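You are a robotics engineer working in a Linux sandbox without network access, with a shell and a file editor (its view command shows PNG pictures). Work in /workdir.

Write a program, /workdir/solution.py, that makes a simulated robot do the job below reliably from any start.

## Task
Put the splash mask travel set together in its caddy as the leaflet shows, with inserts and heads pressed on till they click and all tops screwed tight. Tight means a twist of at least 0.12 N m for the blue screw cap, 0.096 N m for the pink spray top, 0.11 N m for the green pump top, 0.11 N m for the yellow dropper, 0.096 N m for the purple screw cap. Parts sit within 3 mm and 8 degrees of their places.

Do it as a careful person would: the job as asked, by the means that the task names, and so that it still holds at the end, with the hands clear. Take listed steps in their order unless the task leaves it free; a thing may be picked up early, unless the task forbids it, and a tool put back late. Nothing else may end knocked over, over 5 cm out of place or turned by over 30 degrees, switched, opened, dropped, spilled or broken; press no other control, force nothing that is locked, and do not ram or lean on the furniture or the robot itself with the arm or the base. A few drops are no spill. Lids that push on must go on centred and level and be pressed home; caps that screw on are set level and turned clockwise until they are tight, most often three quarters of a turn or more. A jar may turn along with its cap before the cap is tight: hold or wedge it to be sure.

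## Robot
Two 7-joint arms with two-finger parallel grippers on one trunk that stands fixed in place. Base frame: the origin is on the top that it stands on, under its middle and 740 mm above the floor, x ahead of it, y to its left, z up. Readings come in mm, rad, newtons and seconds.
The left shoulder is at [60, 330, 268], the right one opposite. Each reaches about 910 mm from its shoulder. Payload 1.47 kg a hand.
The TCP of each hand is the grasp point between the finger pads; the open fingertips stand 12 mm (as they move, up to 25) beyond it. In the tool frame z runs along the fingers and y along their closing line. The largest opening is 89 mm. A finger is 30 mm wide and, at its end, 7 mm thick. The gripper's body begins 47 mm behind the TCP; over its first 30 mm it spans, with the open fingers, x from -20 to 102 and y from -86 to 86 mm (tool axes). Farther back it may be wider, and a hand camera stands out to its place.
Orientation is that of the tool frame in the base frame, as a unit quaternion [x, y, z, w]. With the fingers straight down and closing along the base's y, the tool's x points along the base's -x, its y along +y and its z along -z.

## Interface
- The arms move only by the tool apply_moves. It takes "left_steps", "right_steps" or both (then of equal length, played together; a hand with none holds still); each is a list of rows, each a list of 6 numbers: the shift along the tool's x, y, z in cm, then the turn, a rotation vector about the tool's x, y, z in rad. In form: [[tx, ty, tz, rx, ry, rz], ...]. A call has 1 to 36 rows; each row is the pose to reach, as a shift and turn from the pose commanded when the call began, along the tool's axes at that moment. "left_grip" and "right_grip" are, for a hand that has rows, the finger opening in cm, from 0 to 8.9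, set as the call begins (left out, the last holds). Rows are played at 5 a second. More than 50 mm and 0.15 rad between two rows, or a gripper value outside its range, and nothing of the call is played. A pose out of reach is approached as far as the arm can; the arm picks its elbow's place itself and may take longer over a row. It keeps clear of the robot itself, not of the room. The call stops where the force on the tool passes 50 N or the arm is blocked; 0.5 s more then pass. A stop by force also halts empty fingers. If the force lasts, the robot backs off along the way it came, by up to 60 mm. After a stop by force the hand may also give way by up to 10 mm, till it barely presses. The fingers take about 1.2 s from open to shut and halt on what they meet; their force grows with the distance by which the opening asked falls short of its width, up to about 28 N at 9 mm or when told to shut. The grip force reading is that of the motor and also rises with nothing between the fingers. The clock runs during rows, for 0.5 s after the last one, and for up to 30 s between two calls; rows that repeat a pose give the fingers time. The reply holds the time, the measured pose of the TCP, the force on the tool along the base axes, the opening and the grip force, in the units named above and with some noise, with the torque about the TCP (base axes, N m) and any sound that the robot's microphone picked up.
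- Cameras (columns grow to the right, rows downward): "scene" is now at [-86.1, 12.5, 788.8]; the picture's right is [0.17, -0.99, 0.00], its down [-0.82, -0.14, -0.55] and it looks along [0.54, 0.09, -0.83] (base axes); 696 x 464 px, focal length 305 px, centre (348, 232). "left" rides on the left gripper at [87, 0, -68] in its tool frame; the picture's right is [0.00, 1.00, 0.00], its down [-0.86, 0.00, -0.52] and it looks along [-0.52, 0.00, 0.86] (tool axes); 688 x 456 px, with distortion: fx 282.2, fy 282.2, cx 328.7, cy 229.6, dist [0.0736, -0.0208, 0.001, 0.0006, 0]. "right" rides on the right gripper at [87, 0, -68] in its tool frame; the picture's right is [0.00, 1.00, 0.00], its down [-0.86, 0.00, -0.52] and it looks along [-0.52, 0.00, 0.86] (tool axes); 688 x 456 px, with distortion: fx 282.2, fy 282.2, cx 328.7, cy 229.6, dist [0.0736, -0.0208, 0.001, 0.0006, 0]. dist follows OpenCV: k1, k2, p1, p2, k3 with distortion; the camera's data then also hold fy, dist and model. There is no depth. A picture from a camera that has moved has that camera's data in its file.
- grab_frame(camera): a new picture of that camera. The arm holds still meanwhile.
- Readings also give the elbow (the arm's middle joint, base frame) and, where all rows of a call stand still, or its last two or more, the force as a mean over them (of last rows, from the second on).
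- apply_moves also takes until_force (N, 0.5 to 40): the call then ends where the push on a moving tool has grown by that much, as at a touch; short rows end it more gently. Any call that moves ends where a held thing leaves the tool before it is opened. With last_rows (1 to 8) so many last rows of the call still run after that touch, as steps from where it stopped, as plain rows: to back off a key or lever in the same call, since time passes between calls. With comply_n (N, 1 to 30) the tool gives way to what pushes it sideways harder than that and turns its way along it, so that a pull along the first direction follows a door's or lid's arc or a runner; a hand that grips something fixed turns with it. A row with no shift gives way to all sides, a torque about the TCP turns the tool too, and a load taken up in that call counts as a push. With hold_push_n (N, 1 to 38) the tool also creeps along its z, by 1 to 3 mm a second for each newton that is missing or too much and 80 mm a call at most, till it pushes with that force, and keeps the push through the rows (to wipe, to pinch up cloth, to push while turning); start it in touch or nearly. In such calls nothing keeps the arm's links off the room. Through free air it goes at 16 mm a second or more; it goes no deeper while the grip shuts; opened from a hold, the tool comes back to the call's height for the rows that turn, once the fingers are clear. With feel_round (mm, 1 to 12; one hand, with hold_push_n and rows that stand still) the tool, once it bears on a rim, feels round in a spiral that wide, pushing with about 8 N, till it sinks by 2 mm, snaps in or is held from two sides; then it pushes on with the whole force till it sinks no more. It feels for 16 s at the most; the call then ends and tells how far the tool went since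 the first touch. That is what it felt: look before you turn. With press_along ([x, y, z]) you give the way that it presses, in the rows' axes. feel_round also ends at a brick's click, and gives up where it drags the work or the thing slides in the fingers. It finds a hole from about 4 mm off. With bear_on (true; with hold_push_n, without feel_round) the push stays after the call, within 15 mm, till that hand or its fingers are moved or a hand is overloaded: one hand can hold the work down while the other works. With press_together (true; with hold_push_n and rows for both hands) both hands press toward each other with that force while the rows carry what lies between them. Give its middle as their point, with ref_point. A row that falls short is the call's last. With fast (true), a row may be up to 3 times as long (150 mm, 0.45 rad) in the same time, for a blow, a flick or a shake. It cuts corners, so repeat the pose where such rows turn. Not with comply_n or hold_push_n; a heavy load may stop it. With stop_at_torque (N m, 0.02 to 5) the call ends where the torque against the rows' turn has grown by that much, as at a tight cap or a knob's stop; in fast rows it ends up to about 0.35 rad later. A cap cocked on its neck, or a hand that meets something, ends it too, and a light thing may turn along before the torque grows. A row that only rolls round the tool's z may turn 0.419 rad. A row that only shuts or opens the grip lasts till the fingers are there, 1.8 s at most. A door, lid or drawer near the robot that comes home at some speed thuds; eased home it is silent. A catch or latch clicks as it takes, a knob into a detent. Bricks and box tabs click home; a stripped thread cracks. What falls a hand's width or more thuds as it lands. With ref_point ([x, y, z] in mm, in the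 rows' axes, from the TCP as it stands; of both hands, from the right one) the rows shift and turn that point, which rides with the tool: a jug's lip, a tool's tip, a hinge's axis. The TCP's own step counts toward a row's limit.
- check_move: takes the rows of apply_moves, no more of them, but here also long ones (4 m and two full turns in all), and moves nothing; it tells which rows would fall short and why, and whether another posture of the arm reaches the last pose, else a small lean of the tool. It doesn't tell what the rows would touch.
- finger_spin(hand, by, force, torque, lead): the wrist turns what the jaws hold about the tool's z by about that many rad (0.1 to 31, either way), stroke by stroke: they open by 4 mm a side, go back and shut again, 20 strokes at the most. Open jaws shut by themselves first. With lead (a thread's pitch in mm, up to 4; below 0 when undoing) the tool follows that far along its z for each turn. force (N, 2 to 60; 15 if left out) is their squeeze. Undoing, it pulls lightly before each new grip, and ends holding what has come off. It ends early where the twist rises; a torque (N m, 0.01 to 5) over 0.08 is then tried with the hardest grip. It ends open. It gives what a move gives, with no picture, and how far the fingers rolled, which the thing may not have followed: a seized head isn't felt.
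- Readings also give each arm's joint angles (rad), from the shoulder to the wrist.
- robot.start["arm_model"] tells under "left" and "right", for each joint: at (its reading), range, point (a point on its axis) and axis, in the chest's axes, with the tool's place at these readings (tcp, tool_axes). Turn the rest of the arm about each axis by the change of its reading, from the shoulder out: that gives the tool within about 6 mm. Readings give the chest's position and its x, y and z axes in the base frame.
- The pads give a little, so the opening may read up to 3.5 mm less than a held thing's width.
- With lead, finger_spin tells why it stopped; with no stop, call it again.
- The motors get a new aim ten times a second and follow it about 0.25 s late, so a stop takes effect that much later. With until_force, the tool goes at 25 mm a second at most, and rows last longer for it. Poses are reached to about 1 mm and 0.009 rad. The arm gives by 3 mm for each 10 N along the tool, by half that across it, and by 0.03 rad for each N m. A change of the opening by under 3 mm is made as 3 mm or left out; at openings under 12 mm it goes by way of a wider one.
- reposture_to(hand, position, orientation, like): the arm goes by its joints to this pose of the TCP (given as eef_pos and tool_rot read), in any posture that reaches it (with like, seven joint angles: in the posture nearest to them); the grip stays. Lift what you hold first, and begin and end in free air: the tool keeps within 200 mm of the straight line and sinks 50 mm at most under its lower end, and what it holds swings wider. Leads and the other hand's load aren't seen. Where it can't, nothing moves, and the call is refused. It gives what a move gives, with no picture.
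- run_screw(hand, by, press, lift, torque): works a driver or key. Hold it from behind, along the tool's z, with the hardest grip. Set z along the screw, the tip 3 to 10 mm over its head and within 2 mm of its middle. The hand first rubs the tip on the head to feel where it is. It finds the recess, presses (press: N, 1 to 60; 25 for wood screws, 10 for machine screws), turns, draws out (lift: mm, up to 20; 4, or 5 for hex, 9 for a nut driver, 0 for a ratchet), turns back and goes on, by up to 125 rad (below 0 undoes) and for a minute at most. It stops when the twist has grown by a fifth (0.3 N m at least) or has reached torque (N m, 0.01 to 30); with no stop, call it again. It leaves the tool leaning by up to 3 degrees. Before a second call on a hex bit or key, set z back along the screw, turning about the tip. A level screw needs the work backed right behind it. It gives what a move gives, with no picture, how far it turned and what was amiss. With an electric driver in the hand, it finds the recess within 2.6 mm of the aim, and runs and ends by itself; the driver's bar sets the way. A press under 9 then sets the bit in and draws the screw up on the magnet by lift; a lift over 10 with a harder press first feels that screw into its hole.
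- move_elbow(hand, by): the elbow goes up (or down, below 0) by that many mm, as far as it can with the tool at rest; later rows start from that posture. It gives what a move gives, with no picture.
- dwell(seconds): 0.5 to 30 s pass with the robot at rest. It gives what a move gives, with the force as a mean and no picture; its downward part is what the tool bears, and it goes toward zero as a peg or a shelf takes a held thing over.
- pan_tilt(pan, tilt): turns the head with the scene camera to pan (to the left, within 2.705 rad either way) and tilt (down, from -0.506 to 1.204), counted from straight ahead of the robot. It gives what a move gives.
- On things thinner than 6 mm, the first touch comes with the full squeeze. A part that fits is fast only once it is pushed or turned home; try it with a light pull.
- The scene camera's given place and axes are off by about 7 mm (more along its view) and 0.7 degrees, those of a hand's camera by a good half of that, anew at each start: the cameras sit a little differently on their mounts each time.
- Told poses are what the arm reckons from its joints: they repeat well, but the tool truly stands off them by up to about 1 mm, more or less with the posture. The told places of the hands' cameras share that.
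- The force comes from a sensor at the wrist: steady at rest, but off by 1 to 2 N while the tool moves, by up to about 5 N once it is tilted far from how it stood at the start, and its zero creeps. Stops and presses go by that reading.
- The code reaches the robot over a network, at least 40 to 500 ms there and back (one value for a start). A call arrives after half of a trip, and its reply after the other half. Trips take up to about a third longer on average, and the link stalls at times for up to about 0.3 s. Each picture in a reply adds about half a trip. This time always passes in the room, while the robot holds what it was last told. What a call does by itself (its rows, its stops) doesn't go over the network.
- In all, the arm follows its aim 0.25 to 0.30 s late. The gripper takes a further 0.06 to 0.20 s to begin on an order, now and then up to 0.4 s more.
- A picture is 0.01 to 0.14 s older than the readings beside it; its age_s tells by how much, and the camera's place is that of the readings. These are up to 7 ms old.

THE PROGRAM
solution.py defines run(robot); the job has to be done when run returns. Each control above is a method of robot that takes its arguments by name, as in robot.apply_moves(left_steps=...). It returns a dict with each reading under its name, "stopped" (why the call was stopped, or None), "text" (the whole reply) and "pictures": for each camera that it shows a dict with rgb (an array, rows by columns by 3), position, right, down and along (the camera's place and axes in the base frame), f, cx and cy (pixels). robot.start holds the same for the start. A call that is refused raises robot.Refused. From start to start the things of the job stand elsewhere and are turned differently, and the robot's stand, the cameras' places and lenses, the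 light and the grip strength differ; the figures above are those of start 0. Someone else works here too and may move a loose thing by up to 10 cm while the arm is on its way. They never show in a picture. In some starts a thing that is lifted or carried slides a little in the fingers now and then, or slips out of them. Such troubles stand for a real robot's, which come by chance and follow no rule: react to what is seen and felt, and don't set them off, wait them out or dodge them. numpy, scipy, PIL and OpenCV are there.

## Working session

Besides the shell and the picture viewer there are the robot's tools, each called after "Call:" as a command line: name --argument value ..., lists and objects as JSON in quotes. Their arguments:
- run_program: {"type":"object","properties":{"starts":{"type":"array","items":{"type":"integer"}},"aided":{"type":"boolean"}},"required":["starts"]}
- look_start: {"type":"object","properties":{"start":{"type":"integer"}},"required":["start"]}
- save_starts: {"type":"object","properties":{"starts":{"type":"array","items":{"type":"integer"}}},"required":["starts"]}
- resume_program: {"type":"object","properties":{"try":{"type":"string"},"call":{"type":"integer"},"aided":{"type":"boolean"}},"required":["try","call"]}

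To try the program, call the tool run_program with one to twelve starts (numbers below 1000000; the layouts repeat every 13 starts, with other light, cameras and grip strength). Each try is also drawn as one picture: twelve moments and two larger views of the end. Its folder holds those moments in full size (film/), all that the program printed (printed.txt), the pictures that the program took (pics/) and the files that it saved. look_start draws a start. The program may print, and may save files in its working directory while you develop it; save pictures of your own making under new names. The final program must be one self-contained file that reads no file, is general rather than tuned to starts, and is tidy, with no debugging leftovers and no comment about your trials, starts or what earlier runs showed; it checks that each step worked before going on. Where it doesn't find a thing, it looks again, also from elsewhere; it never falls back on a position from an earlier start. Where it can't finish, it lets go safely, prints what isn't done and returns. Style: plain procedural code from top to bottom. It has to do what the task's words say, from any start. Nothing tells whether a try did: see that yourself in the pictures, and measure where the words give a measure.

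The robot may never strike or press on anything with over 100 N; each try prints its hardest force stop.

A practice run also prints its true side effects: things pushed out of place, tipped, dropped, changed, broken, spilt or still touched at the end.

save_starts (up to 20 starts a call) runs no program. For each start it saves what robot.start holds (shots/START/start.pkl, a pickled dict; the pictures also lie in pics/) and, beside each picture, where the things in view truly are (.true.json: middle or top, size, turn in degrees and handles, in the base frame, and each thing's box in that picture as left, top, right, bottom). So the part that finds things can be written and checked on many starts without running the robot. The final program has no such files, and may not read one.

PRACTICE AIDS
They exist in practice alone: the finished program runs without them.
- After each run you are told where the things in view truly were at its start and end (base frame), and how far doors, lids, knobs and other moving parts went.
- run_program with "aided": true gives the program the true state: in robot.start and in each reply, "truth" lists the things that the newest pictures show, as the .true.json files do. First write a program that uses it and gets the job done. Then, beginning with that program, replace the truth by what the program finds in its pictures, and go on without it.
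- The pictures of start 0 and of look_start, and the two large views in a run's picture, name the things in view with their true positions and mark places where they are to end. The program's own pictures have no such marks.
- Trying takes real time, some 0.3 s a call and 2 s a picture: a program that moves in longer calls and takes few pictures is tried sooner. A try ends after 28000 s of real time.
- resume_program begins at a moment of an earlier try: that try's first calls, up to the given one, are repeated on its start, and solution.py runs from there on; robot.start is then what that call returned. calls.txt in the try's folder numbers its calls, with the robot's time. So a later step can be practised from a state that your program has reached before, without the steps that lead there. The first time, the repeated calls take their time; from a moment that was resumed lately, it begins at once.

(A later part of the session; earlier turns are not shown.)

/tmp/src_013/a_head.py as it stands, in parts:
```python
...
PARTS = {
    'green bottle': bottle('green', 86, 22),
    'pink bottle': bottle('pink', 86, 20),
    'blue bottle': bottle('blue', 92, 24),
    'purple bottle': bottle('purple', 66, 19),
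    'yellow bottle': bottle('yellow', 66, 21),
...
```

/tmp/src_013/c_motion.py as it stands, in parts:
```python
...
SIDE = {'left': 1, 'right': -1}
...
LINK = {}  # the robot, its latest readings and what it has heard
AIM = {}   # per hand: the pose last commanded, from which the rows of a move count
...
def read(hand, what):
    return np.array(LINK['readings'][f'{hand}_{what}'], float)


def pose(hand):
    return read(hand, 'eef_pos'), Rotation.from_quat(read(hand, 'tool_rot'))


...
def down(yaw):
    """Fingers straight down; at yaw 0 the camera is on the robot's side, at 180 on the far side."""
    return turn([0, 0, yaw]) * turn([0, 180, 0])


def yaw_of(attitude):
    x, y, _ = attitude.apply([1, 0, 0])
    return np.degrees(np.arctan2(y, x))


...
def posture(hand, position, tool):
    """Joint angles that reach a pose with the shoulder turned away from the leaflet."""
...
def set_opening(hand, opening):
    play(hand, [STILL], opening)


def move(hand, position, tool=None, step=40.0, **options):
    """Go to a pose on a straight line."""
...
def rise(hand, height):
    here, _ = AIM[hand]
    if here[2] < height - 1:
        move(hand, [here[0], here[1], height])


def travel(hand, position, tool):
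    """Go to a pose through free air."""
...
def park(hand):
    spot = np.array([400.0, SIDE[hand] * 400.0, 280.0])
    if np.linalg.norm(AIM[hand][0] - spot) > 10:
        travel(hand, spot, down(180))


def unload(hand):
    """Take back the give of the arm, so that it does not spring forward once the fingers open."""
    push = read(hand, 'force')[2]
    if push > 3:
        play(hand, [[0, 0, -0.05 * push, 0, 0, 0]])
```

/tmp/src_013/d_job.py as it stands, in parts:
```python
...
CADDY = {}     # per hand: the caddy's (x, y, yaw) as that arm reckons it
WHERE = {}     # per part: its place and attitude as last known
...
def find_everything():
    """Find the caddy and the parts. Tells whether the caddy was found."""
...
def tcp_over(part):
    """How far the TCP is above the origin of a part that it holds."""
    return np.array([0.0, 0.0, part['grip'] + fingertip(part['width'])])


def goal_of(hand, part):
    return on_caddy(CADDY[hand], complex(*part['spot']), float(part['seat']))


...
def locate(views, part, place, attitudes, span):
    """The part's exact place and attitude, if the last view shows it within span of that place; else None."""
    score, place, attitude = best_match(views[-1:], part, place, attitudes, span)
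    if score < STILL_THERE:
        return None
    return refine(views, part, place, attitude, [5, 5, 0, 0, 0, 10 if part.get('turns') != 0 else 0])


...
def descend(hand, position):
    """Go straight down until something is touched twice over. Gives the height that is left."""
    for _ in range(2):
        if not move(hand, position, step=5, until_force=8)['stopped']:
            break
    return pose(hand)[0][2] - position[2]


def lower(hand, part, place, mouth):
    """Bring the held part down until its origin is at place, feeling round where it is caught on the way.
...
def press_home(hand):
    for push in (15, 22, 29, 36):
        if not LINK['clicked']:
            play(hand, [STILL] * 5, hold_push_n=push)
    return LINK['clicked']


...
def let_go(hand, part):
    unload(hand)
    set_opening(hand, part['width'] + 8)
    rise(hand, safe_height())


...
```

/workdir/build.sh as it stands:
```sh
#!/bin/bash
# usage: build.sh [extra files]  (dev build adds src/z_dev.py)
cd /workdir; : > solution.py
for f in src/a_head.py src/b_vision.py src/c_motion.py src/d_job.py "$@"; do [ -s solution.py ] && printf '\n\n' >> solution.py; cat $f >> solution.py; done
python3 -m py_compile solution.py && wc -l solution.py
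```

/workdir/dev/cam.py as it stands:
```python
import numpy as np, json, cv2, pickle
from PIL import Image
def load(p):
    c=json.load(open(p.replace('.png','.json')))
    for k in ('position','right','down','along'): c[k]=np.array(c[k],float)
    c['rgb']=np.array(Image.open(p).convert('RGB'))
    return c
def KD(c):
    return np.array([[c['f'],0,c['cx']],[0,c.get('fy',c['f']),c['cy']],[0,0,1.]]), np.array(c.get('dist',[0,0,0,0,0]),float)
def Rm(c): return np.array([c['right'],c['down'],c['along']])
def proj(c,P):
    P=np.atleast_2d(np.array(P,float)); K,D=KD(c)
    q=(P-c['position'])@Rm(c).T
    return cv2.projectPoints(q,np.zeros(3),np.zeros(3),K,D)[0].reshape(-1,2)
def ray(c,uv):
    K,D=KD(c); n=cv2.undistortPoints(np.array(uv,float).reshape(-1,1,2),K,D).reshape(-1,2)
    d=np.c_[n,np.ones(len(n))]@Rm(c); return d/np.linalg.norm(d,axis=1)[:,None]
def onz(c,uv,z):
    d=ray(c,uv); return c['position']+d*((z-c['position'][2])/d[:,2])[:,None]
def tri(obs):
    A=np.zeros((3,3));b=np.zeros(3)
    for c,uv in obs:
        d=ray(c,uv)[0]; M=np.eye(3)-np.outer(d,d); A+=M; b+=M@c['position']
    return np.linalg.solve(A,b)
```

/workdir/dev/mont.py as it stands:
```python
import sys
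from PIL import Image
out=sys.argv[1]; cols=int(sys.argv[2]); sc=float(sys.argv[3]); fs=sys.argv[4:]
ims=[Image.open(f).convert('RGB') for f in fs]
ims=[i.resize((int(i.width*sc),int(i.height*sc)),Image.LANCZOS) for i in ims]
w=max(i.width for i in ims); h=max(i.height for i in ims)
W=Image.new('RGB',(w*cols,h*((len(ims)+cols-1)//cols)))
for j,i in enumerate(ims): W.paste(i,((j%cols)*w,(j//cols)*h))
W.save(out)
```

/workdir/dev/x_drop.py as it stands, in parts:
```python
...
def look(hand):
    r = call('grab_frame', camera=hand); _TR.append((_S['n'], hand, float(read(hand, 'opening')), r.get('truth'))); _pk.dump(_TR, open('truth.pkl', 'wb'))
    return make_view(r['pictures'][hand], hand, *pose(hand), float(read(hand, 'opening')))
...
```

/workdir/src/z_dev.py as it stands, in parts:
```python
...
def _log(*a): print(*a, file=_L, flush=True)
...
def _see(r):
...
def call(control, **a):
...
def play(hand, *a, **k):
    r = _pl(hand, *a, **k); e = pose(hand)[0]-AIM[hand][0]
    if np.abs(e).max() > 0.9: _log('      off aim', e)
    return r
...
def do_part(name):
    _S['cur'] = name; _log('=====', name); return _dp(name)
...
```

View /tmp/m.png

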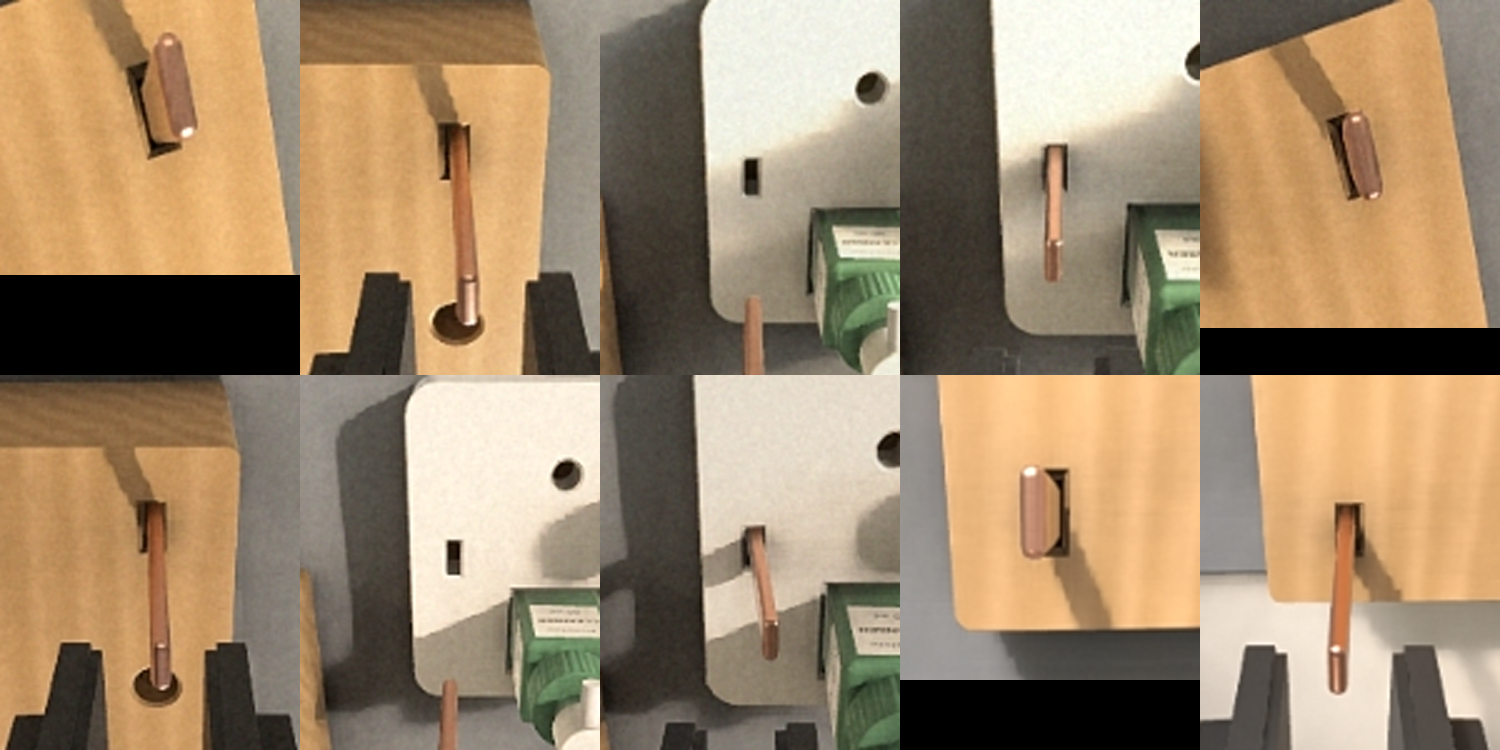

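```bash
cd /workdir; cat > dev/x_head.py <<'E'
def _t(n): t=_S['T'].get(n); return (t['centre'], t['yaw'], t['tilt'])
def frame(z, x):
    z=np.array(z,float); x=np.array(x,float); return Rotation.from_matrix(np.array([x,np.cross(z,x),z]).T)
def _hand_test():
    for giver,taker in (('left','right'),('right','left')):
        s=SIDE[giver]; H=np.array([430.,0,270]); 
        for h in SIDE: set_opening(h,28); park(h)
        g=frame([0,-s,0],[0,0,-1])
        travel(giver,H+[0,s*100,0],g); move(giver,H+[0,s*17,0])
        _log('giver',pose(giver)[0],read(giver,'joint angles'),read(giver,'elbow'), (pose(giver)[1]*g.inv()).magnitude())
        t=down(90)
        travel(taker,H+[0,0,120],t); look(taker)
        move(taker,H+[0,0,60]); look(taker); call('grab_frame',camera='scene')
        r=move(taker,H+[0,0,15+25-3],step=5,until_force=8); _log('taker',pose(taker)[0],r['text'][-300:],read(taker,'joint angles'))
        look(taker); look(giver); rise(taker,400); park(taker)
        t=frame([0,s,0],[0,0,1])
        travel(taker,H+[0,-s*120,0],t); _log('taker2',pose(taker)[0],read(taker,'joint angles'),read(taker,'elbow'))
        r=move(taker,H+[0,-s*30,0],step=5,until_force=8); _log('taker2',pose(taker)[0],r['text'][-300:]); call('grab_frame',camera='scene')
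        move(taker,H+[0,-s*120,0]); park(taker); park(giver)
def run(robot):
  try:
    LINK.update(robot=robot, readings=robot.start, clicked=False); _see(robot.start)
    AIM.update({hand: pose(hand) for hand in SIDE})
    x=robot.start['left_eef_pos'][0]
    if abs(x-349.6)<1.5 and robot.start['right_eef_pos'][0]<600: return _hand_test()
    find_everything(); do_part('green bottle'); do_part('green pump top'); name='white pump head'; part=PARTS[name]; h='left'
    if robot.start['right_eef_pos'][2]>300:
        do_part(name); _log('HEAD',_t(name)); goal=goal_of(h,part); tool=AIM[h][1]
        for d in (10,-20):
            descend(h,goal+tcp_over(part)); set_opening(h,0)
            for i in range(4):
                play(h,[[0,0,0,0,0,np.radians(d)/4]]); _log('HEAD',_t(name),_t('green pump top'),read(h,'torque'))
                if abs(read(h,'torque')[2])>0.12: break
            let_go(h,part); look(h); _log('HEAD end',_t(name))
    else:
        _S['cur']=name; place,att=WHERE[name]; tool=down(270); travel(h,np.r_[place[:2],170]-tool.apply([87,0,0]),tool); set_opening(h,60); V=[look(h)]
        travel(h,np.r_[place[:2],170],tool); move(h,np.r_[place[:2],60]); V.append(look(h)); place,att=locate(V,part,place,[att],6)
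        part=dict(part,width=31.5); o=att.apply([6.75,0,0]); move(h,np.r_[(place+o)[:2],56],down(270+yaw_of(att))); descend(h,place+o+tcp_over(part)); set_opening(h,0); look(h); _log('HEAD',_t(name))
        for k in range(3):
            rise(h,180); _log('HEAD',_t(name)); move(h,[450,200,180]); _log('HEAD',_t(name)); move(h,[500,330,100]); 
        goal=goal_of(h,part)+[6.75,0,0]; rise(h,180); move(h,np.r_[goal[:2],180],down(270+CADDY[h][2])); look(h); _log('HEAD',_t(name))
        lower(h,part,goal+[0,0,2],part['mouth']); LINK['clicked']=False; press_home(h); let_go(h,part); look(h); _log('HEAD end',_t(name))
  except Exception: _log(_tb.format_exc()); print(_tb.format_exc()[-600:])
E
./build.sh src/z_dev.py dev/x_head.py
```

```text
1005 solution.py
```

Call:
run_program --starts '[3,4,5]' --aided true

```text
start 3: the program ran to its end; ended at 75 s after 43 calls; force stops 0; side effects: none; picture: runs/015_start3/film.png
truly, at the start (base frame, mm): blue travel bottle middle [503.0, -150.0, 54.0], turned 90.0 degrees; pink travel bottle middle [383.0, -280.0, 51.0], turned 90.0 degrees; green travel bottle middle [503.0, -220.0, 51.0], turned 90.0 degrees; yellow travel bottle middle [383.0, -140.0, 41.0], turned 90.0 degrees; purple travel bottle middle [383.0, -210.0, 41.0], turned 90.0 degrees; small funnel middle [341.0, 382.0, 69.0], turned 90.0 degrees; cream spatula middle [407.0, 382.0, 84.0], turned 90.0 degrees; blue flow reducer middle [405.0, 222.0, 64.0], turned 90.0 degrees; yellow dropper wiper middle [405.0, 274.0, 64.0], turned 90.0 degrees; purple ball insert middle [405.0, 326.0, 67.0], turned 90.0 degrees; blue screw cap middle [508.0, 210.0, 22.0], turned 90.0 degrees; pink spray top middle [341.0, 222.0, 60.0],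 turned 90.0 degrees; green pump top middle [341.0, 274.0, 58.0], turned 90.0 degrees; yellow dropper middle [341.0, 326.0, 73.0], turned 90.0 degrees; purple screw cap middle [508.0, 270.0, 25.0], turned 90.0 degrees; pink spray hood middle [508.0, 330.0, 21.0], turned 90.0 degrees
truly, at the end (base frame, mm): blue travel bottle middle [503.0, -150.0, 54.0], turned 90.0 degrees; pink travel bottle middle [383.0, -280.0, 51.0], turned 90.0 degrees; green travel bottle middle [503.0, -220.0, 51.0], turned 90.0 degrees; yellow travel bottle middle [383.0, -140.0, 41.0], turned 90.0 degrees; purple travel bottle middle [383.0, -210.0, 41.0], turned 90.0 degrees; small funnel middle [341.0, 382.0, 69.0], turned 90.0 degrees; cream spatula middle [407.0, 382.0, 84.0], turned 90.0 degrees; blue flow reducer middle [405.0, 222.0, 64.0], turned 90.0 degrees; yellow dropper wiper middle [405.0, 274.0, 64.0], turned 90.0 degrees; purple ball insert middle [405.0, 326.0, 67.0], turned 90.0 degrees; blue screw cap middle [508.0, 210.0, 22.0], turned 90.0 degrees; pink spray top middle [341.0, 222.0, 60.0], turned 90.0 degrees; green pump top middle [341.0, 274.0, 58.0], turned 90.0 degrees; yellow dropper middle [341.0, 326.0, 73.0], turned 90.0 degrees; purple screw cap middle [508.0, 270.0, 25.0], turned 90.0 degrees; pink spray hood middle [508.0, 330.0, 21.0], turned 90.0 degrees

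start 4: the program ran to its end; ended at 177 s after 113 calls; force stops 0; side effects: none; picture: runs/015_start4/film.png
truly, at the start (base frame, mm): blue travel bottle middle [503.0, -150.0, 54.0], turned 90.0 degrees; pink travel bottle middle [383.0, -280.0, 51.0], turned 90.0 degrees; green travel bottle middle [503.0, -220.0, 51.0], turned 90.0 degrees; yellow travel bottle middle [383.0, -140.0, 41.0], turned 90.0 degrees; purple travel bottle middle [383.0, -210.0, 41.0], turned 90.0 degrees; small funnel middle [341.0, 382.0, 69.0], turned 90.0 degrees; cream spatula middle [407.0, 382.0, 84.0], turned 90.0 degrees; blue flow reducer middle [405.0, 222.0, 64.0], turned 90.0 degrees; yellow dropper wiper middle [405.0, 274.0, 64.0], turned 90.0 degrees; purple ball insert middle [405.0, 326.0, 67.0], turned 90.0 degrees; blue screw cap middle [508.0, 210.0, 22.0], turned 90.0 degrees; pink spray top middle [341.0, 222.0, 60.0], turned 90.0 degrees; green pump top middle [341.0, 274.0, 58.0], turned 90.0 degrees; yellow dropper middle [341.0, 326.0, 73.0], turned 90.0 degrees; purple screw cap middle [508.0, 270.0, 25.0], turned 90.0 degrees; pink spray hood middle [508.0, 330.0, 21.0], turned 90.0 degrees
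truly, at the end (base frame, mm): blue travel bottle middle [503.0, -150.0, 54.0], turned 90.0 degrees; pink travel bottle middle [383.0, -280.0, 51.0], turned 90.0 degrees; green travel bottle middle [412.0, 89.0, 59.0], turned 91.0 degrees; yellow travel bottle middle [383.0, -140.0, 41.0], turned 90.0 degrees; purple travel bottle middle [383.0, -210.0, 41.0], turned 90.0 degrees; small funnel middle [341.0, 382.0, 69.0], turned 90.0 degrees; cream spatula middle [407.0, 382.0, 84.0], turned 90.0 degrees; blue flow reducer middle [405.0, 222.0, 64.0], turned 90.0 degrees; yellow dropper wiper middle [405.0, 274.0, 64.0], turned 90.0 degrees; purple ball insert middle [405.0, 326.0, 67.0], turned 90.0 degrees; blue screw cap middle [508.0, 210.0, 22.0], turned 90.0 degrees; pink spray top middle [341.0, 222.0, 60.0], turned 90.0 degrees; green pump top middle [412.0, 89.0, 82.0], turned 86.0 degrees; yellow dropper middle [341.0, 326.0, 73.0], turned 90.0 degrees; purple screw cap middle [508.0, 270.0, 25.0], turned 90.0 degrees; pink spray hood middle [508.0, 330.0, 21.0], turned 90.0 degrees
Traceback (most recent call last):
  File "solution.py", line 990, in run
    do_part(name); _log('HEAD',_t(name)); goal=goal_of(h,part); tool=AIM[h][1]
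                               ~~^^^^^^
  File "solution.py", line 963, in _t
    def _t(n): t=_S['T'].get(n); return (t['centre'], t['yaw'], t['tilt'])
                                         ~^^^^^^^^^^
TypeError: 'NoneType' object is not subscriptable

start 5: the program ran to its end; ended at 161 s after 100 calls; force stops 0; side effects: travel head is still touched; picture: runs/015_start5/film.png
truly, at the start (base frame, mm): blue travel bottle middle [503.0, -150.0, 54.0], turned 90.0 degrees; pink travel bottle middle [383.0, -280.0, 51.0], turned 90.0 degrees; green travel bottle middle [503.0, -220.0, 51.0], turned 90.0 degrees; yellow travel bottle middle [383.0, -140.0, 41.0], turned 90.0 degrees; purple travel bottle middle [383.0, -210.0, 41.0], turned 90.0 degrees; small funnel middle [341.0, 382.0, 69.0], turned 90.0 degrees; cream spatula middle [407.0, 382.0, 84.0], turned 90.0 degrees; blue flow reducer middle [405.0, 222.0, 64.0], turned 90.0 degrees; yellow dropper wiper middle [405.0, 274.0, 64.0], turned 90.0 degrees; purple ball insert middle [405.0, 326.0, 67.0], turned 90.0 degrees; blue screw cap middle [508.0, 210.0, 22.0], turned 90.0 degrees; pink spray top middle [341.0, 222.0, 60.0], turned 90.0 degrees; green pump top middle [341.0, 274.0, 58.0], turned 90.0 degrees; yellow dropper middle [341.0, 326.0, 73.0], turned 90.0 degrees; purple screw cap middle [508.0, 270.0, 25.0], turned 90.0 degrees; pink spray hood middle [508.0, 330.0, 21.0], turned 90.0 degrees
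truly, at the end (base frame, mm): blue travel bottle middle [503.0, -150.0, 54.0], turned 90.0 degrees; pink travel bottle middle [383.0, -280.0, 51.0], turned 90.0 degrees; green travel bottle middle [412.0, 89.0, 59.0], turned 89.0 degrees; yellow travel bottle middle [383.0, -140.0, 41.0], turned 90.0 degrees; purple travel bottle middle [383.0, -210.0, 41.0], turned 90.0 degrees; small funnel middle [341.0, 382.0, 69.0], turned 90.0 degrees; cream spatula middle [407.0, 382.0, 84.0], turned 90.0 degrees; blue flow reducer middle [405.0, 222.0, 64.0], turned 90.0 degrees; yellow dropper wiper middle [405.0, 274.0, 64.0], turned 90.0 degrees; purple ball insert middle [405.0, 326.0, 67.0], turned 90.0 degrees; blue screw cap middle [508.0, 210.0, 22.0], turned 90.0 degrees; pink spray top middle [341.0, 222.0, 60.0], turned 90.0 degrees; green pump top middle [412.0, 89.0, 82.0], turned 92.0 degrees; yellow dropper middle [341.0, 326.0, 73.0], turned 90.0 degrees; purple screw cap middle [508.0, 270.0, 25.0], turned 90.0 degrees; pink spray hood middle [508.0, 330.0, 21.0], turned 90.0 degrees
t=dict(part,width=31.5); o=att.apply([6.75,0,0]); move(h,np.r_[(place+o)[:2],56],down(270+yaw_of(att))); descend(h,place+o+tcp_over(part)); set_opening(h,0); look(h); _log('HEAD',_t(name))
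                                                                                                                                                                                          ~~^^^^^^
  File "solution.py", line 963, in _t
    def _t(n): t=_S['T'].get(n); return (t['centre'], t['yaw'], t['tilt'])
                                         ~^^^^^^^^^^
TypeError: 'NoneType' object is not subscriptable
```

```bash
cd /workdir; cut -c1-210 runs/015_start3/log.txt | grep -v "^time\|^left_\|^right_\|^chest\|^head\|^truth\|^ *J " | head -70; grep -o "'name': '[a-z ]*head'\|\"name\": \"[a-z ]*head\"" -rh shots/*/pics/*.json runs/015*/log.txt | sort | uniq -c; grep -h "held.*head\|EV.*head" runs/015_start[45]/log.txt | head; ls runs/015_start3/pics; python3 dev/mont.py /tmp/m.png 3 0.75 $(ls runs/015_start3/pics/*.png | grep -v 000_ | head -6)
```

```text
1 1.8 appl l [349.7, 303.2, 353.5] yaw-0.2 F [0.0, 0.0, 0.0] Tz 0.0 op 27.7 j1 1.04 {'left_grip': 2.8} 
2 5.6 repo l [399.9, 400.3, 279.8] yaw-180.1 F [-0.1, 0.1, -0.1] Tz 0.0 op 27.7 j1 0.74  
3 7.2 appl r [549.7, -330.3, 215.9] yaw-0.1 F [-0.1, 0.0, 0.1] Tz 0.0 op 28.5 j1 1.85 {'right_grip': 2.8} 
4 8.0 appl r [549.2, -330.4, 240.0] yaw-0.1 F [0.3, 0.0, 0.2] Tz 0.0 op 28.5 j1 1.84  
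5 11.8 repo r [400.0, -400.2, 280.3] yaw-180.1 F [0.3, -0.1, 0.2] Tz 0.01 op 28.5 j1 0.74  
6 14.8 repo l [429.5, 100.3, 269.5] yaw-180.1 F [-0.1, 0.2, -0.4] Tz -0.07 op 27.7 j1 0.90  
7 16.0 appl l [430.3, 16.7, 270.7] yaw-225.1 F [-0.2, 0.3, -0.4] Tz -0.06 op 27.7 j1 1.00  
giver [430.3  16.7 270.7] [ 1.    0.06 -0.81  2.46  1.75  1.5   0.64] [121.1 304.9 558.1] 0.0033149642710235206
8 19.1 repo r [429.6, 0.0, 390.1] yaw-269.8 F [0.1, -0.1, 0.1] Tz 0.0 op 28.5 j1 1.06  
9 PIC {'camera': 'right'}
10 20.1 appl r [430.0, 0.0, 330.9] yaw-269.9 F [0.2, 0.0, 0.6] Tz -0.01 op 28.5 j1 1.06  
11 PIC {'camera': 'right'}
12 PIC {'camera': 'scene'}
13 21.9 appl r [430.2, 0.1, 309.0] yaw-269.9 F [-0.5, -0.5, 4.5] Tz 0.01 op 28.5 j1 1.06 {'until_force': 8} 
      off aim [0.2 0.1 2. ]
taker [430.2   0.1 309. ] ght_joint angles: [1.059, 0.058, -0.342, 1.744, 0.021, 1.342, 2.281]
right joints allow a turn about the tool's z of: [0.698, -5.236]
14 PIC {'camera': 'right'}
15 PIC {'camera': 'left'}
16 23.2 appl r [429.5, -0.0, 399.1] yaw-269.9 F [0.1, 0.2, 0.0] Tz 0.0 op 28.5 j1 1.03  
17 26.3 repo r [399.8, -400.2, 280.0] yaw-179.9 F [0.2, -0.2, 0.2] Tz 0.01 op 28.5 j1 0.74  
18 30.1 repo r [430.2, -119.7, 270.1] yaw-206.5 F [0.3, 1.2, -1.2] Tz 0.06 op 28.5 j1 0.84  
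taker2 [ 430.2 -119.7  270.1] [ 0.84  0.05 -0.96  2.47  1.5   1.68 -2.5 ] [ 122.1 -325.1  559.1]
19 34.3 appl r [430.2, -30.7, 270.2] yaw-206.5 F [1.1, 0.0, -0.8] Tz 0.09 op 28.5 j1 0.96 {'until_force': 8} 
taker2 [430.2 -30.7 270.2] ight_joint angles: [0.96, 0.051, -0.808, 2.466, 1.716, 1.51, -2.499]
right joints allow a turn about the tool's z of: [5.411, -0.524]
20 PIC {'camera': 'scene'}
21 35.6 appl r [429.8, -119.4, 269.9] yaw-198.4 F [0.4, 1.3, -1.2] Tz 0.08 op 28.5 j1 0.80  
22 39.4 repo r [400.0, -400.5, 280.5] yaw-180.0 F [0.3, -0.3, -0.3] Tz 0.0 op 28.5 j1 0.75  
23 42.6 repo l [400.3, 399.8, 280.3] yaw-180.1 F [0.1, 0.1, 0.0] Tz 0.0 op 27.7 j1 0.75  
24 43.4 appl l [400.2, 399.5, 280.1] yaw-180.1 F [0.0, 0.2, -0.1] Tz 0.0 op 27.7 j1 0.75 {'left_grip': 2.8} 
25 44.1 appl r [399.9, -400.5, 280.3] yaw-180.0 F [0.1, -0.1, -0.3] Tz 0.0 op 28.5 j1 0.74 {'right_grip': 2.8} 
26 47.1 repo r [430.5, -100.1, 270.3] yaw-180.0 F [0.3, 1.6, -1.3] Tz 0.07 op 28.5 j1 0.90  
27 48.3 appl r [430.1, -16.9, 270.1] yaw-180.0 F [0.3, 1.4, -1.3] Tz 0.07 op 28.5 j1 1.00  
giver [430.1 -16.9 270.1] [ 1.    0.06 -0.81  2.46  1.75  1.49  0.64] [ 121.1 -306.1  558. ] 0.0039999946666794545
28 51.0 repo l [430.4, 1.3, 390.4] yaw-270.0 F [0.0, 0.4, 0.0] Tz 0.01 op 27.7 j1 1.07  
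29 PIC {'camera': 'left'}
30 52.9 appl l [430.2, -0.3, 330.2] yaw-270.0 F [0.4, -0.5, 0.2] Tz 0.0 op 27.7 j1 1.07  
31 PIC {'camera': 'left'}
32 PIC {'camera': 'scene'}
33 54.6 appl l [430.2, -0.7, 308.2] yaw-270.0 F [-0.5, 0.2, 1.9] Tz 0.01 op 27.7 j1 1.07 {'until_force': 8} 
      off aim [ 0.2 -0.7  1.2]
taker [430.2  -0.7 308.2] right_joint angles: [0.998, 0.058, -0.806, 2.459, 1.745, 1.487, 0.641]
left joints allow a turn about the tool's z of: [2.094, -3.84]
34 PIC {'camera': 'left'}
35 PIC {'camera': 'right'}
36 55.9 appl l [429.8, -0.1, 400.1] yaw-270.0 F [0.0, 0.0, -0.4] Tz 0.0 op 27.7 j1 1.04  
37 58.1 repo l [399.8, 399.7, 279.8] yaw-179.8 F [0.0, 0.0, -0.1] Tz 0.0 op 27.7 j1 0.74  
38 61.9 repo l [430.5, 119.8, 270.1] yaw-180.0 F [-0.3, 0.3, -0.4] Tz -0.05 op 27.7 j1 0.84  
taker2 [430.5 119.8 270.1] [ 0.84  0.05 -0.96  2.47  1.5   1.68 -2.5 ] [122.2 326.2 559. ]
39 66.0 appl l [430.9, 30.5, 270.3] yaw-180.0 F [0.2, 2.0, -0.2] Tz -0.09 op 28.1 j1 0.96 {'until_force': 8} 
taker2 [430.9  30.5 270.3] ight_joint angles: [0.997, 0.058, -0.806, 2.457, 1.745, 1.491, 0.641]
left joints allow a turn about the tool's z of: [0.524, -5.411]
40 PIC {'camera': 'scene'}
41 67.3 appl l [429.6, 120.2, 269.9] yaw-180.0 F [-0.2, 0.6, 0.2] Tz -0.06 op 27.7 j1 0.79  
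42 71.3 repo l [400.0, 399.9, 280.0] yaw-180.0 F [-0.1, 0.3, -0.1] Tz 0.01 op 27.7 j1 0.74  
43 74.5 repo r [400.0, -399.8, 280.4] yaw-180.0 F [0.1, -0.1, 0.3] Tz 0.0 op 28.5 j1 0.74  
000_left.json
000_left.png
000_right.json
000_right.png
000_scene.json
000_scene.png
012_right.json
012_right.png
014_right.json
014_right.png
015_scene.json
015_scene.png
017_right.json
017_right.png
018_left.json
018_left.png
025_scene.json
025_scene.png
036_left.json
036_left.png
039_left.json
039_left.png
040_scene.json
040_scene.png
042_left.json
042_left.png
043_right.json
043_right.png
050_scene.json
050_scene.png
```

View /tmp/m.png

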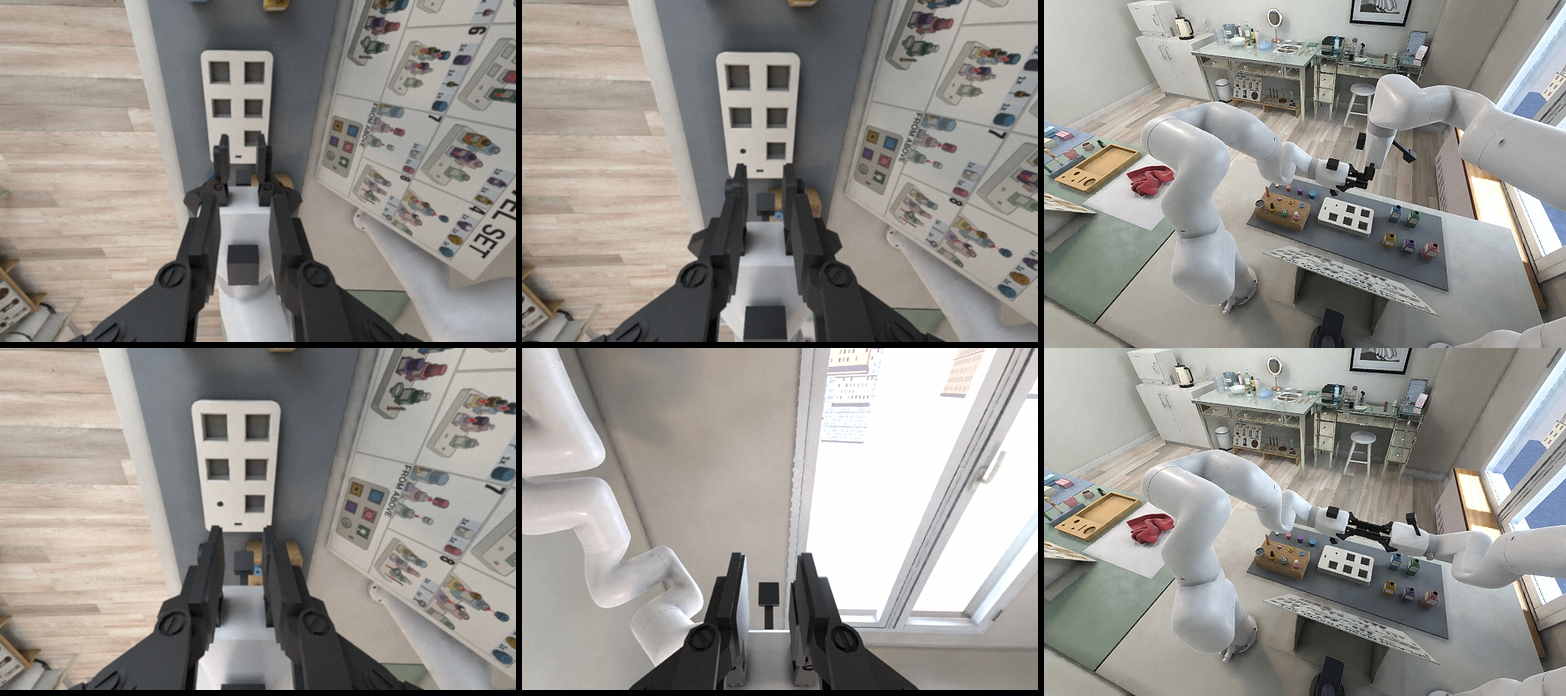

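```bash
cd /workdir; sed -n '/===== white pump head/,$p' runs/015_start4/log.txt | grep -v "J left\|off aim" | cut -c1-170 | sed 's/array//g; s/  */ /g' | head -34; tail -22 runs/015_start5/log.txt | cut -c1-170; python3 dev/mont.py /tmp/m.png 3 0.75 $(ls runs/015_start5/pics/*.png | tail -3) $(ls runs/015_start4/pics/*.png | tail -3)
```

```text
===== white pump head
 > choose_yaws [180. 179.87] cpu0.0
94 156.9 repo l [422.2, 391.2, 167.3] yaw-179.8 F [0.5, 0.1, 0.6] Tz 0.0 op 38.1 j1 0.75 
95 158.2 appl l [422.2, 390.9, 167.2] yaw-179.8 F [0.4, 0.1, 0.4] Tz 0.0 op 54.1 j1 0.75 {'left_grip': 5.4} 
96 PIC {'camera': 'left'}
 > match 0.77 [509. 391. 8.] [0. 0. 0.]
 > refine (([509.16, 391.32, 8. ]), ([ 0. , 0. , -0.05]), 'true', '') cpu0.0
 > choose_yaws [179.95 179.87] cpu0.0
97 159.8 repo l [509.7, 391.4, 167.2] yaw-179.9 F [0.5, 0.3, 0.0] Tz 0.01 op 54.1 j1 0.76 
98 161.1 appl l [508.7, 391.5, 58.6] yaw-179.9 F [0.6, 0.0, 0.0] Tz 0.01 op 32.0 j1 0.63 {'left_grip': 3.2} 
99 PIC {'camera': 'left'}
 > match 0.33 [509.16 391.32 8. ] [ 0. 0. -0.05]
 > refine (([509.24, 391.25, 8. ]), ([ 0. , 0. , -0.46]), 'true', '') cpu0.0
100 162.1 appl l [508.9, 391.1, 54.5] yaw-180.5 F [0.6, -0.2, 0.3] Tz 0.01 op 32.0 j1 0.62 
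101 163.5 appl l [509.2, 391.2, 38.1] yaw-180.5 F [0.8, 0.1, 0.2] Tz 0.01 op 32.0 j1 0.59 {'until_force': 8} 
 > descend 0.0 cpu0.0
102 164.9 appl l [509.1, 391.2, 38.2] yaw-180.5 F [0.7, -0.1, 0.5] Tz 0.01 op 18.0 j1 0.59 {'left_grip': 0.0} 
103 166.4 appl l [508.3, 391.4, 171.9] yaw-180.5 F [0.5, 0.1, 0.2] Tz 0.01 op 18.0 j1 0.73 
 > pick ('white pump head', np.float64(179.87283179152544)) cpu0.3
104 PIC {'camera': 'left'}
 > refine (([508.3 , 391.4 , 139.13]), ([0. , 0. , 3.76]), 'true', '') cpu0.0
 > nozzle_turn 4.2 cpu0.1
105 169.0 repo l [413.9, 91.4, 172.3] yaw-184.5 F [0.6, -0.1, 0.2] Tz 0.01 op 18.0 j1 1.01 
106 PIC {'camera': 'left'}
 > fit_caddy ((([444.1 , 41.17, -0.07]), np.float64(0.8854625550660793)), ([ 4.81, 3.22, 4.26, -0.16, 0.34, -0.33, 0.12, 0.08])) cpu0.0
107 170.8 appl l [413.4, 89.8, 161.7] yaw-184.6 F [0.5, 0.0, 0.2] Tz 0.0 op 18.0 j1 1.01 
108 172.2 appl l [413.8, 89.7, 145.7] yaw-184.6 F [-0.2, -0.4, 5.0] Tz 0.01 op 18.0 j1 1.01 {'until_force': 8} 
 > descend 2.6 cpu0.0
 > lower True cpu0.0
109 173.9 appl l [414.7, 88.5, 144.7] yaw-184.6 F [-2.5, 1.1, 15.6] Tz -0.03 op 18.0 j1 1.00 {'hold_push_n': 15} ['heard: snap']
110 174.8 appl l [413.5, 89.8, 145.0] yaw-184.6 F [1.3, -1.7, 0.4] Tz -0.03 op 18.0 j1 1.00 
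111 176.1 appl l [413.5, 89.9, 144.9] yaw-184.1 F [0.5, 0.0, 0.0] Tz 0.0 op 26.0 j1 1.00 {'left_grip': 2.6} 
112 176.9 appl l [413.0, 90.8, 158.9] yaw-184.1 F [0.6, -0.2, 0.2] Tz 0.01 op 26.0 j1 1.00 
113 PIC {'camera': 'left'}
      off aim [0.1 1.  0.3]
93 PIC {'camera': 'left'}
94 155.1 repo l [507.5, 391.4, 170.3] yaw-90.0 F [-0.3, 0.0, 0.0] Tz 0.01 op 60.1 j1 0.10  
      J left [0.098, 0.01, -0.236, 2.204, 0.002, 0.929, 1.433]
95 156.3 appl l [507.6, 391.6, 60.4] yaw-90.0 F [-0.3, 0.2, 0.5] Tz 0.0 op 60.1 j1 0.08  
96 PIC {'camera': 'left'}
  > match 0.37 [507.5 391.    8. ] [0. 0. 0.]
  > refine (array([507.74, 390.65,   8.  ]), array([0.  , 0.  , 0.47]), 'true', '') cpu0.1
97 157.4 appl l [514.3, 391.4, 55.7] yaw-89.5 F [-0.3, 0.3, 0.3] Tz 0.0 op 60.1 j1 0.08  
98 158.8 appl l [514.7, 391.2, 38.1] yaw-89.5 F [-0.2, 0.4, -0.1] Tz 0.0 op 60.1 j1 0.08 {'until_force': 8} 
  > descend 0.4 cpu0.0
99 160.5 appl l [514.6, 391.2, 38.2] yaw-89.5 F [-0.3, 0.4, -0.1] Tz 0.01 op 31.7 j1 0.08 {'left_grip': 0.0} 
100 PIC {'camera': 'left'}
Traceback (most recent call last):
  File "solution.py", line 1000, in run
    part=dict(part,width=31.5); o=att.apply([6.75,0,0]); move(h,np.r_[(place+o)[:2],56],down(270+yaw_of(att))); descend(h,place+o+tcp_over(part)); set_opening(h,0); look(
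                                                                                                                                                                          
  File "solution.py", line 963, in _t
    def _t(n): t=_S['T'].get(n); return (t['centre'], t['yaw'], t['tilt'])
                                         ~^^^^^^^^^^
TypeError: 'NoneType' object is not subscriptable
```

View /tmp/m.png

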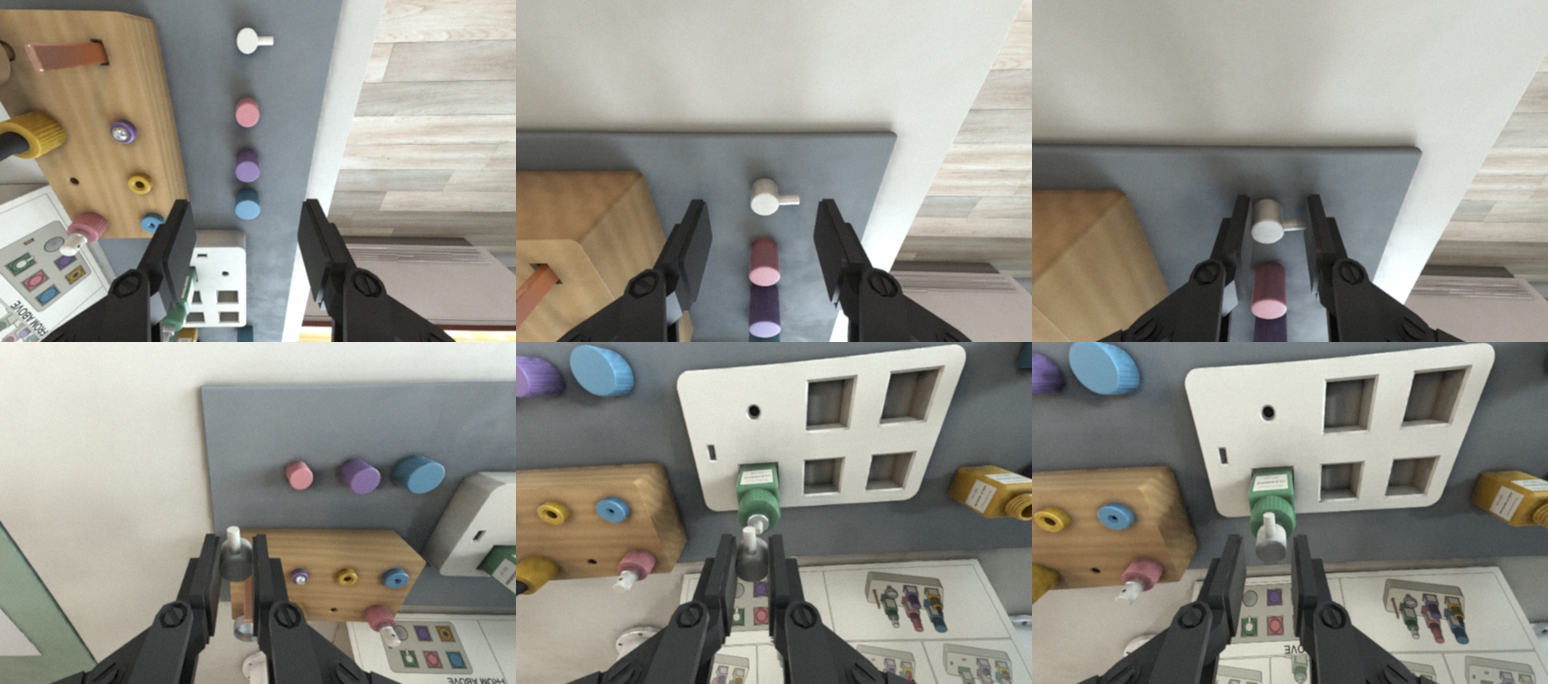

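```bash
cd /workdir; grep -A1 " repo " runs/015_start5/log.txt | tail -9 | cut -c1-120; for s in 13 14 15 16 17 18 19 20; do grep -o "j1 [-0-9.]*" runs/013_start$s/log.txt | tail -n +8 | sort -k2 -n | head -1; done | tr '\n' ' '; cd dev; cat > t12.py <<'E'
from t1 import *
exec(open('/workdir/src/c_motion.py').read())
st=pickle.load(open('/workdir/shots/5/start.pkl','rb'))
class R: start=st
LINK.update(robot=R,readings=st)
print(st['arm_model']['left']['range'])
for p,y in (([507.5,391.4,170],270),([507.5,304,170],270),([507.5,391.4,170],180)): print(posture('left',np.array(p),down(y)))
E
python3 t12.py
```

```text
--
67 110.5 repo l [411.5, 90.0, 217.7] yaw-65.4 F [-0.7, 0.1, 0.3] Tz 0.0 op 30.0 j1 0.92  
      J left [0.915, -0.14, -0.304, 2.218, -0.051, 1.056, 2.641]
--
91 151.6 repo l [507.7, 305.0, 170.4] yaw-90.0 F [-0.9, 0.4, 0.2] Tz 0.01 op 38.0 j1 0.20  
      J left [0.199, 0.0, -0.143, 2.215, 0.0, 0.929, 1.628]
--
94 155.1 repo l [507.5, 391.4, 170.3] yaw-90.0 F [-0.3, 0.0, 0.0] Tz 0.01 op 60.1 j1 0.10  
      J left [0.098, 0.01, -0.236, 2.204, 0.002, 0.929, 1.433]
j1 0.29 j1 0.36 j1 0.29 j1 0.29 j1 0.29 j1 0.29 j1 0.29 j1 0.35 [[-3.05433, 3.05433], [-2.02458, 2.05949], [-3.05433, 3.05433], [-0.05236, 3.15905], [-3.05433, 3.05433], [-1.65806, 3.10669], [-3.05433, 3.05433]]
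[ 0.8   0.02 -0.94  2.21  0.02  0.93  1.42]
[ 0.8  -0.   -0.74  2.22 -0.    0.92  1.63]
[ 0.8   0.02 -0.94  2.21  0.02  0.93 -0.15]
```

```bash
cd /workdir; cat > dev/x_head.py <<'E'
def _t(n='white pump head'):
    t=_S['T'].get(n); return t and (t['centre'], t['yaw'], t['tilt'])
def run(robot):
  try:
    LINK.update(robot=robot, readings=robot.start, clicked=False); _see(robot.start)
    AIM.update({hand: pose(hand) for hand in SIDE}); h='left'; part=PARTS['white pump head']
    call('pan_tilt',pan=2.0,tilt=-0.4); call('grab_frame',camera='scene')
    if read(h,'eef_pos')[1]<200:
        look(h); _log('HEAD',_t()); top=AIM[h][0].copy()
        for d in (10,-20):
            descend(h,[413.6,89.9,144.5]); set_opening(h,0)
            for i in range(4):
                play(h,[[0,0,0,0,0,np.radians(d)/4]]); _log('HEAD',_t(),_t('green pump top'),read(h,'torque'))
                if abs(read(h,'torque')[2])>0.1: break
            set_opening(h,26); move(h,top); look(h); _log('HEAD end',_t())
    else:
        part=dict(part,width=31.5); look(h); _log('HEAD',_t())
        for k in range(3):
            rise(h,180); _log('HEAD',_t()); move(h,[500,250,180]); look(h); _log('HEAD',_t()); move(h,[510,390,80]); 
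        goal=np.array([412+6.75,89.7,114]); rise(h,180); move(h,np.r_[goal[:2],180],down(270)); look(h); _log('HEAD',_t())
        lower(h,part,goal+[0,0,2],part['mouth']); LINK['clicked']=False; press_home(h); unload(h); set_opening(h,40); rise(h,170); look(h); _log('HEAD end',_t())
  except Exception: _log(_tb.format_exc()); print(_tb.format_exc()[-600:])
E
./build.sh src/z_dev.py dev/x_head.py; tail -3 runs/015_start4/calls.txt | cut -c1-150; tail -3 runs/015_start5/calls.txt | cut -c1-150; grep " repo l \[41" runs/015_start5/log.txt | tail -1
```

```text
984 solution.py
111 176.1 s apply_moves
112 176.9 s apply_moves
113 177.0 s grab_frame
98 158.8 s apply_moves
99 160.5 s apply_moves
100 160.6 s grab_frame
67 110.5 repo l [411.5, 90.0, 217.7] yaw-65.4 F [-0.7, 0.1, 0.3] Tz 0.0 op 30.0 j1 0.92  
```

Call:
resume_program --try "015_start4" --call 112 --aided true

```text
start 4: the program ran to its end; ended at 194 s after 19 calls; force stops 0; side effects: pressed on wallx+ with the arm or base; picture: runs/016_start4/film.png
truly, at the start (base frame, mm): blue travel bottle middle [503.0, -150.0, 54.0], turned 90.0 degrees; pink travel bottle middle [383.0, -280.0, 51.0], turned 90.0 degrees; green travel bottle middle [503.0, -220.0, 51.0], turned 90.0 degrees; yellow travel bottle middle [383.0, -140.0, 41.0], turned 90.0 degrees; purple travel bottle middle [383.0, -210.0, 41.0], turned 90.0 degrees; small funnel middle [341.0, 382.0, 69.0], turned 90.0 degrees; cream spatula middle [407.0, 382.0, 84.0], turned 90.0 degrees; blue flow reducer middle [405.0, 222.0, 64.0], turned 90.0 degrees; yellow dropper wiper middle [405.0, 274.0, 64.0], turned 90.0 degrees; purple ball insert middle [405.0, 326.0, 67.0], turned 90.0 degrees; blue screw cap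 middle [508.0, 210.0, 22.0], turned 90.0 degrees; pink spray top middle [341.0, 222.0, 60.0], turned 90.0 degrees; green pump top middle [341.0, 274.0, 58.0], turned 90.0 degrees; yellow dropper middle [341.0, 326.0, 73.0], turned 90.0 degrees; purple screw cap middle [508.0, 270.0, 25.0], turned 90.0 degrees; pink spray hood middle [508.0, 330.0, 21.0], turned 90.0 degrees
truly, at the end (base frame, mm): blue travel bottle middle [503.0, -150.0, 54.0], turned 90.0 degrees; pink travel bottle middle [383.0, -280.0, 51.0], turned 90.0 degrees; green travel bottle middle [412.0, 89.0, 59.0], turned 92.0 degrees; yellow travel bottle middle [383.0, -140.0, 41.0], turned 90.0 degrees; purple travel bottle middle [383.0, -210.0, 41.0], turned 90.0 degrees; blue flow reducer middle [405.0, 222.0, 64.0], turned 90.0 degrees; yellow dropper wiper middle [405.0, 274.0, 64.0], turned 90.0 degrees; blue screw cap middle [508.0, 210.0, 22.0], turned 90.0 degrees; pink spray top middle [341.0, 222.0, 60.0], turned 90.0 degrees; green pump top middle [412.0, 89.0, 82.0], turned 87.0 degrees; white pump head middle [418.0, 91.0, 123.0], turned 105.0 degrees; travel caddy middle [443.0, 40.0, 24.0], turned 90.0 degrees; travel set board middle [433.0, 40.0, 32.0], turned 90.0 degrees; travel set leaflet middle [160.0, 6.0, 133.0], turned 91.0 degrees
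```

Call:
resume_program --try "015_start5" --call 99 --aided true

```text
start 5: the program ran to its end; ended at 189 s after 25 calls; force stops 0; side effects: pressed on wallx+ with the arm or base; picture: runs/017_start5/film.png
truly, at the start (base frame, mm): blue travel bottle middle [503.0, -150.0, 54.0], turned 90.0 degrees; pink travel bottle middle [383.0, -280.0, 51.0], turned 90.0 degrees; green travel bottle middle [503.0, -220.0, 51.0], turned 90.0 degrees; yellow travel bottle middle [383.0, -140.0, 41.0], turned 90.0 degrees; purple travel bottle middle [383.0, -210.0, 41.0], turned 90.0 degrees; small funnel middle [341.0, 382.0, 69.0], turned 90.0 degrees; cream spatula middle [407.0, 382.0, 84.0], turned 90.0 degrees; blue flow reducer middle [405.0, 222.0, 64.0], turned 90.0 degrees; yellow dropper wiper middle [405.0, 274.0, 64.0], turned 90.0 degrees; purple ball insert middle [405.0, 326.0, 67.0], turned 90.0 degrees; blue screw cap middle [508.0, 210.0, 22.0], turned 90.0 degrees; pink spray top middle [341.0, 222.0, 60.0], turned 90.0 degrees; green pump top middle [341.0, 274.0, 58.0], turned 90.0 degrees; yellow dropper middle [341.0, 326.0, 73.0], turned 90.0 degrees; purple screw cap middle [508.0, 270.0, 25.0], turned 90.0 degrees; pink spray hood middle [508.0, 330.0, 21.0], turned 90.0 degrees
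truly, at the end (base frame, mm): blue travel bottle middle [503.0, -150.0, 54.0], turned 90.0 degrees; pink travel bottle middle [383.0, -280.0, 51.0], turned 90.0 degrees; green travel bottle middle [412.0, 89.0, 59.0], turned 89.0 degrees; yellow travel bottle middle [383.0, -140.0, 41.0], turned 90.0 degrees; purple travel bottle middle [383.0, -210.0, 41.0], turned 90.0 degrees; blue screw cap middle [508.0, 210.0, 22.0], turned 90.0 degrees; green pump top middle [412.0, 89.0, 82.0], turned 92.0 degrees; white pump head middle [418.0, 89.0, 123.0], turned 90.0 degrees; travel caddy middle [443.0, 40.0, 24.0], turned 90.0 degrees; travel set board middle [433.0, 40.0, 32.0], turned 90.0 degrees; travel set leaflet middle [162.0, 18.0, 133.0], turned 91.0 degrees
```

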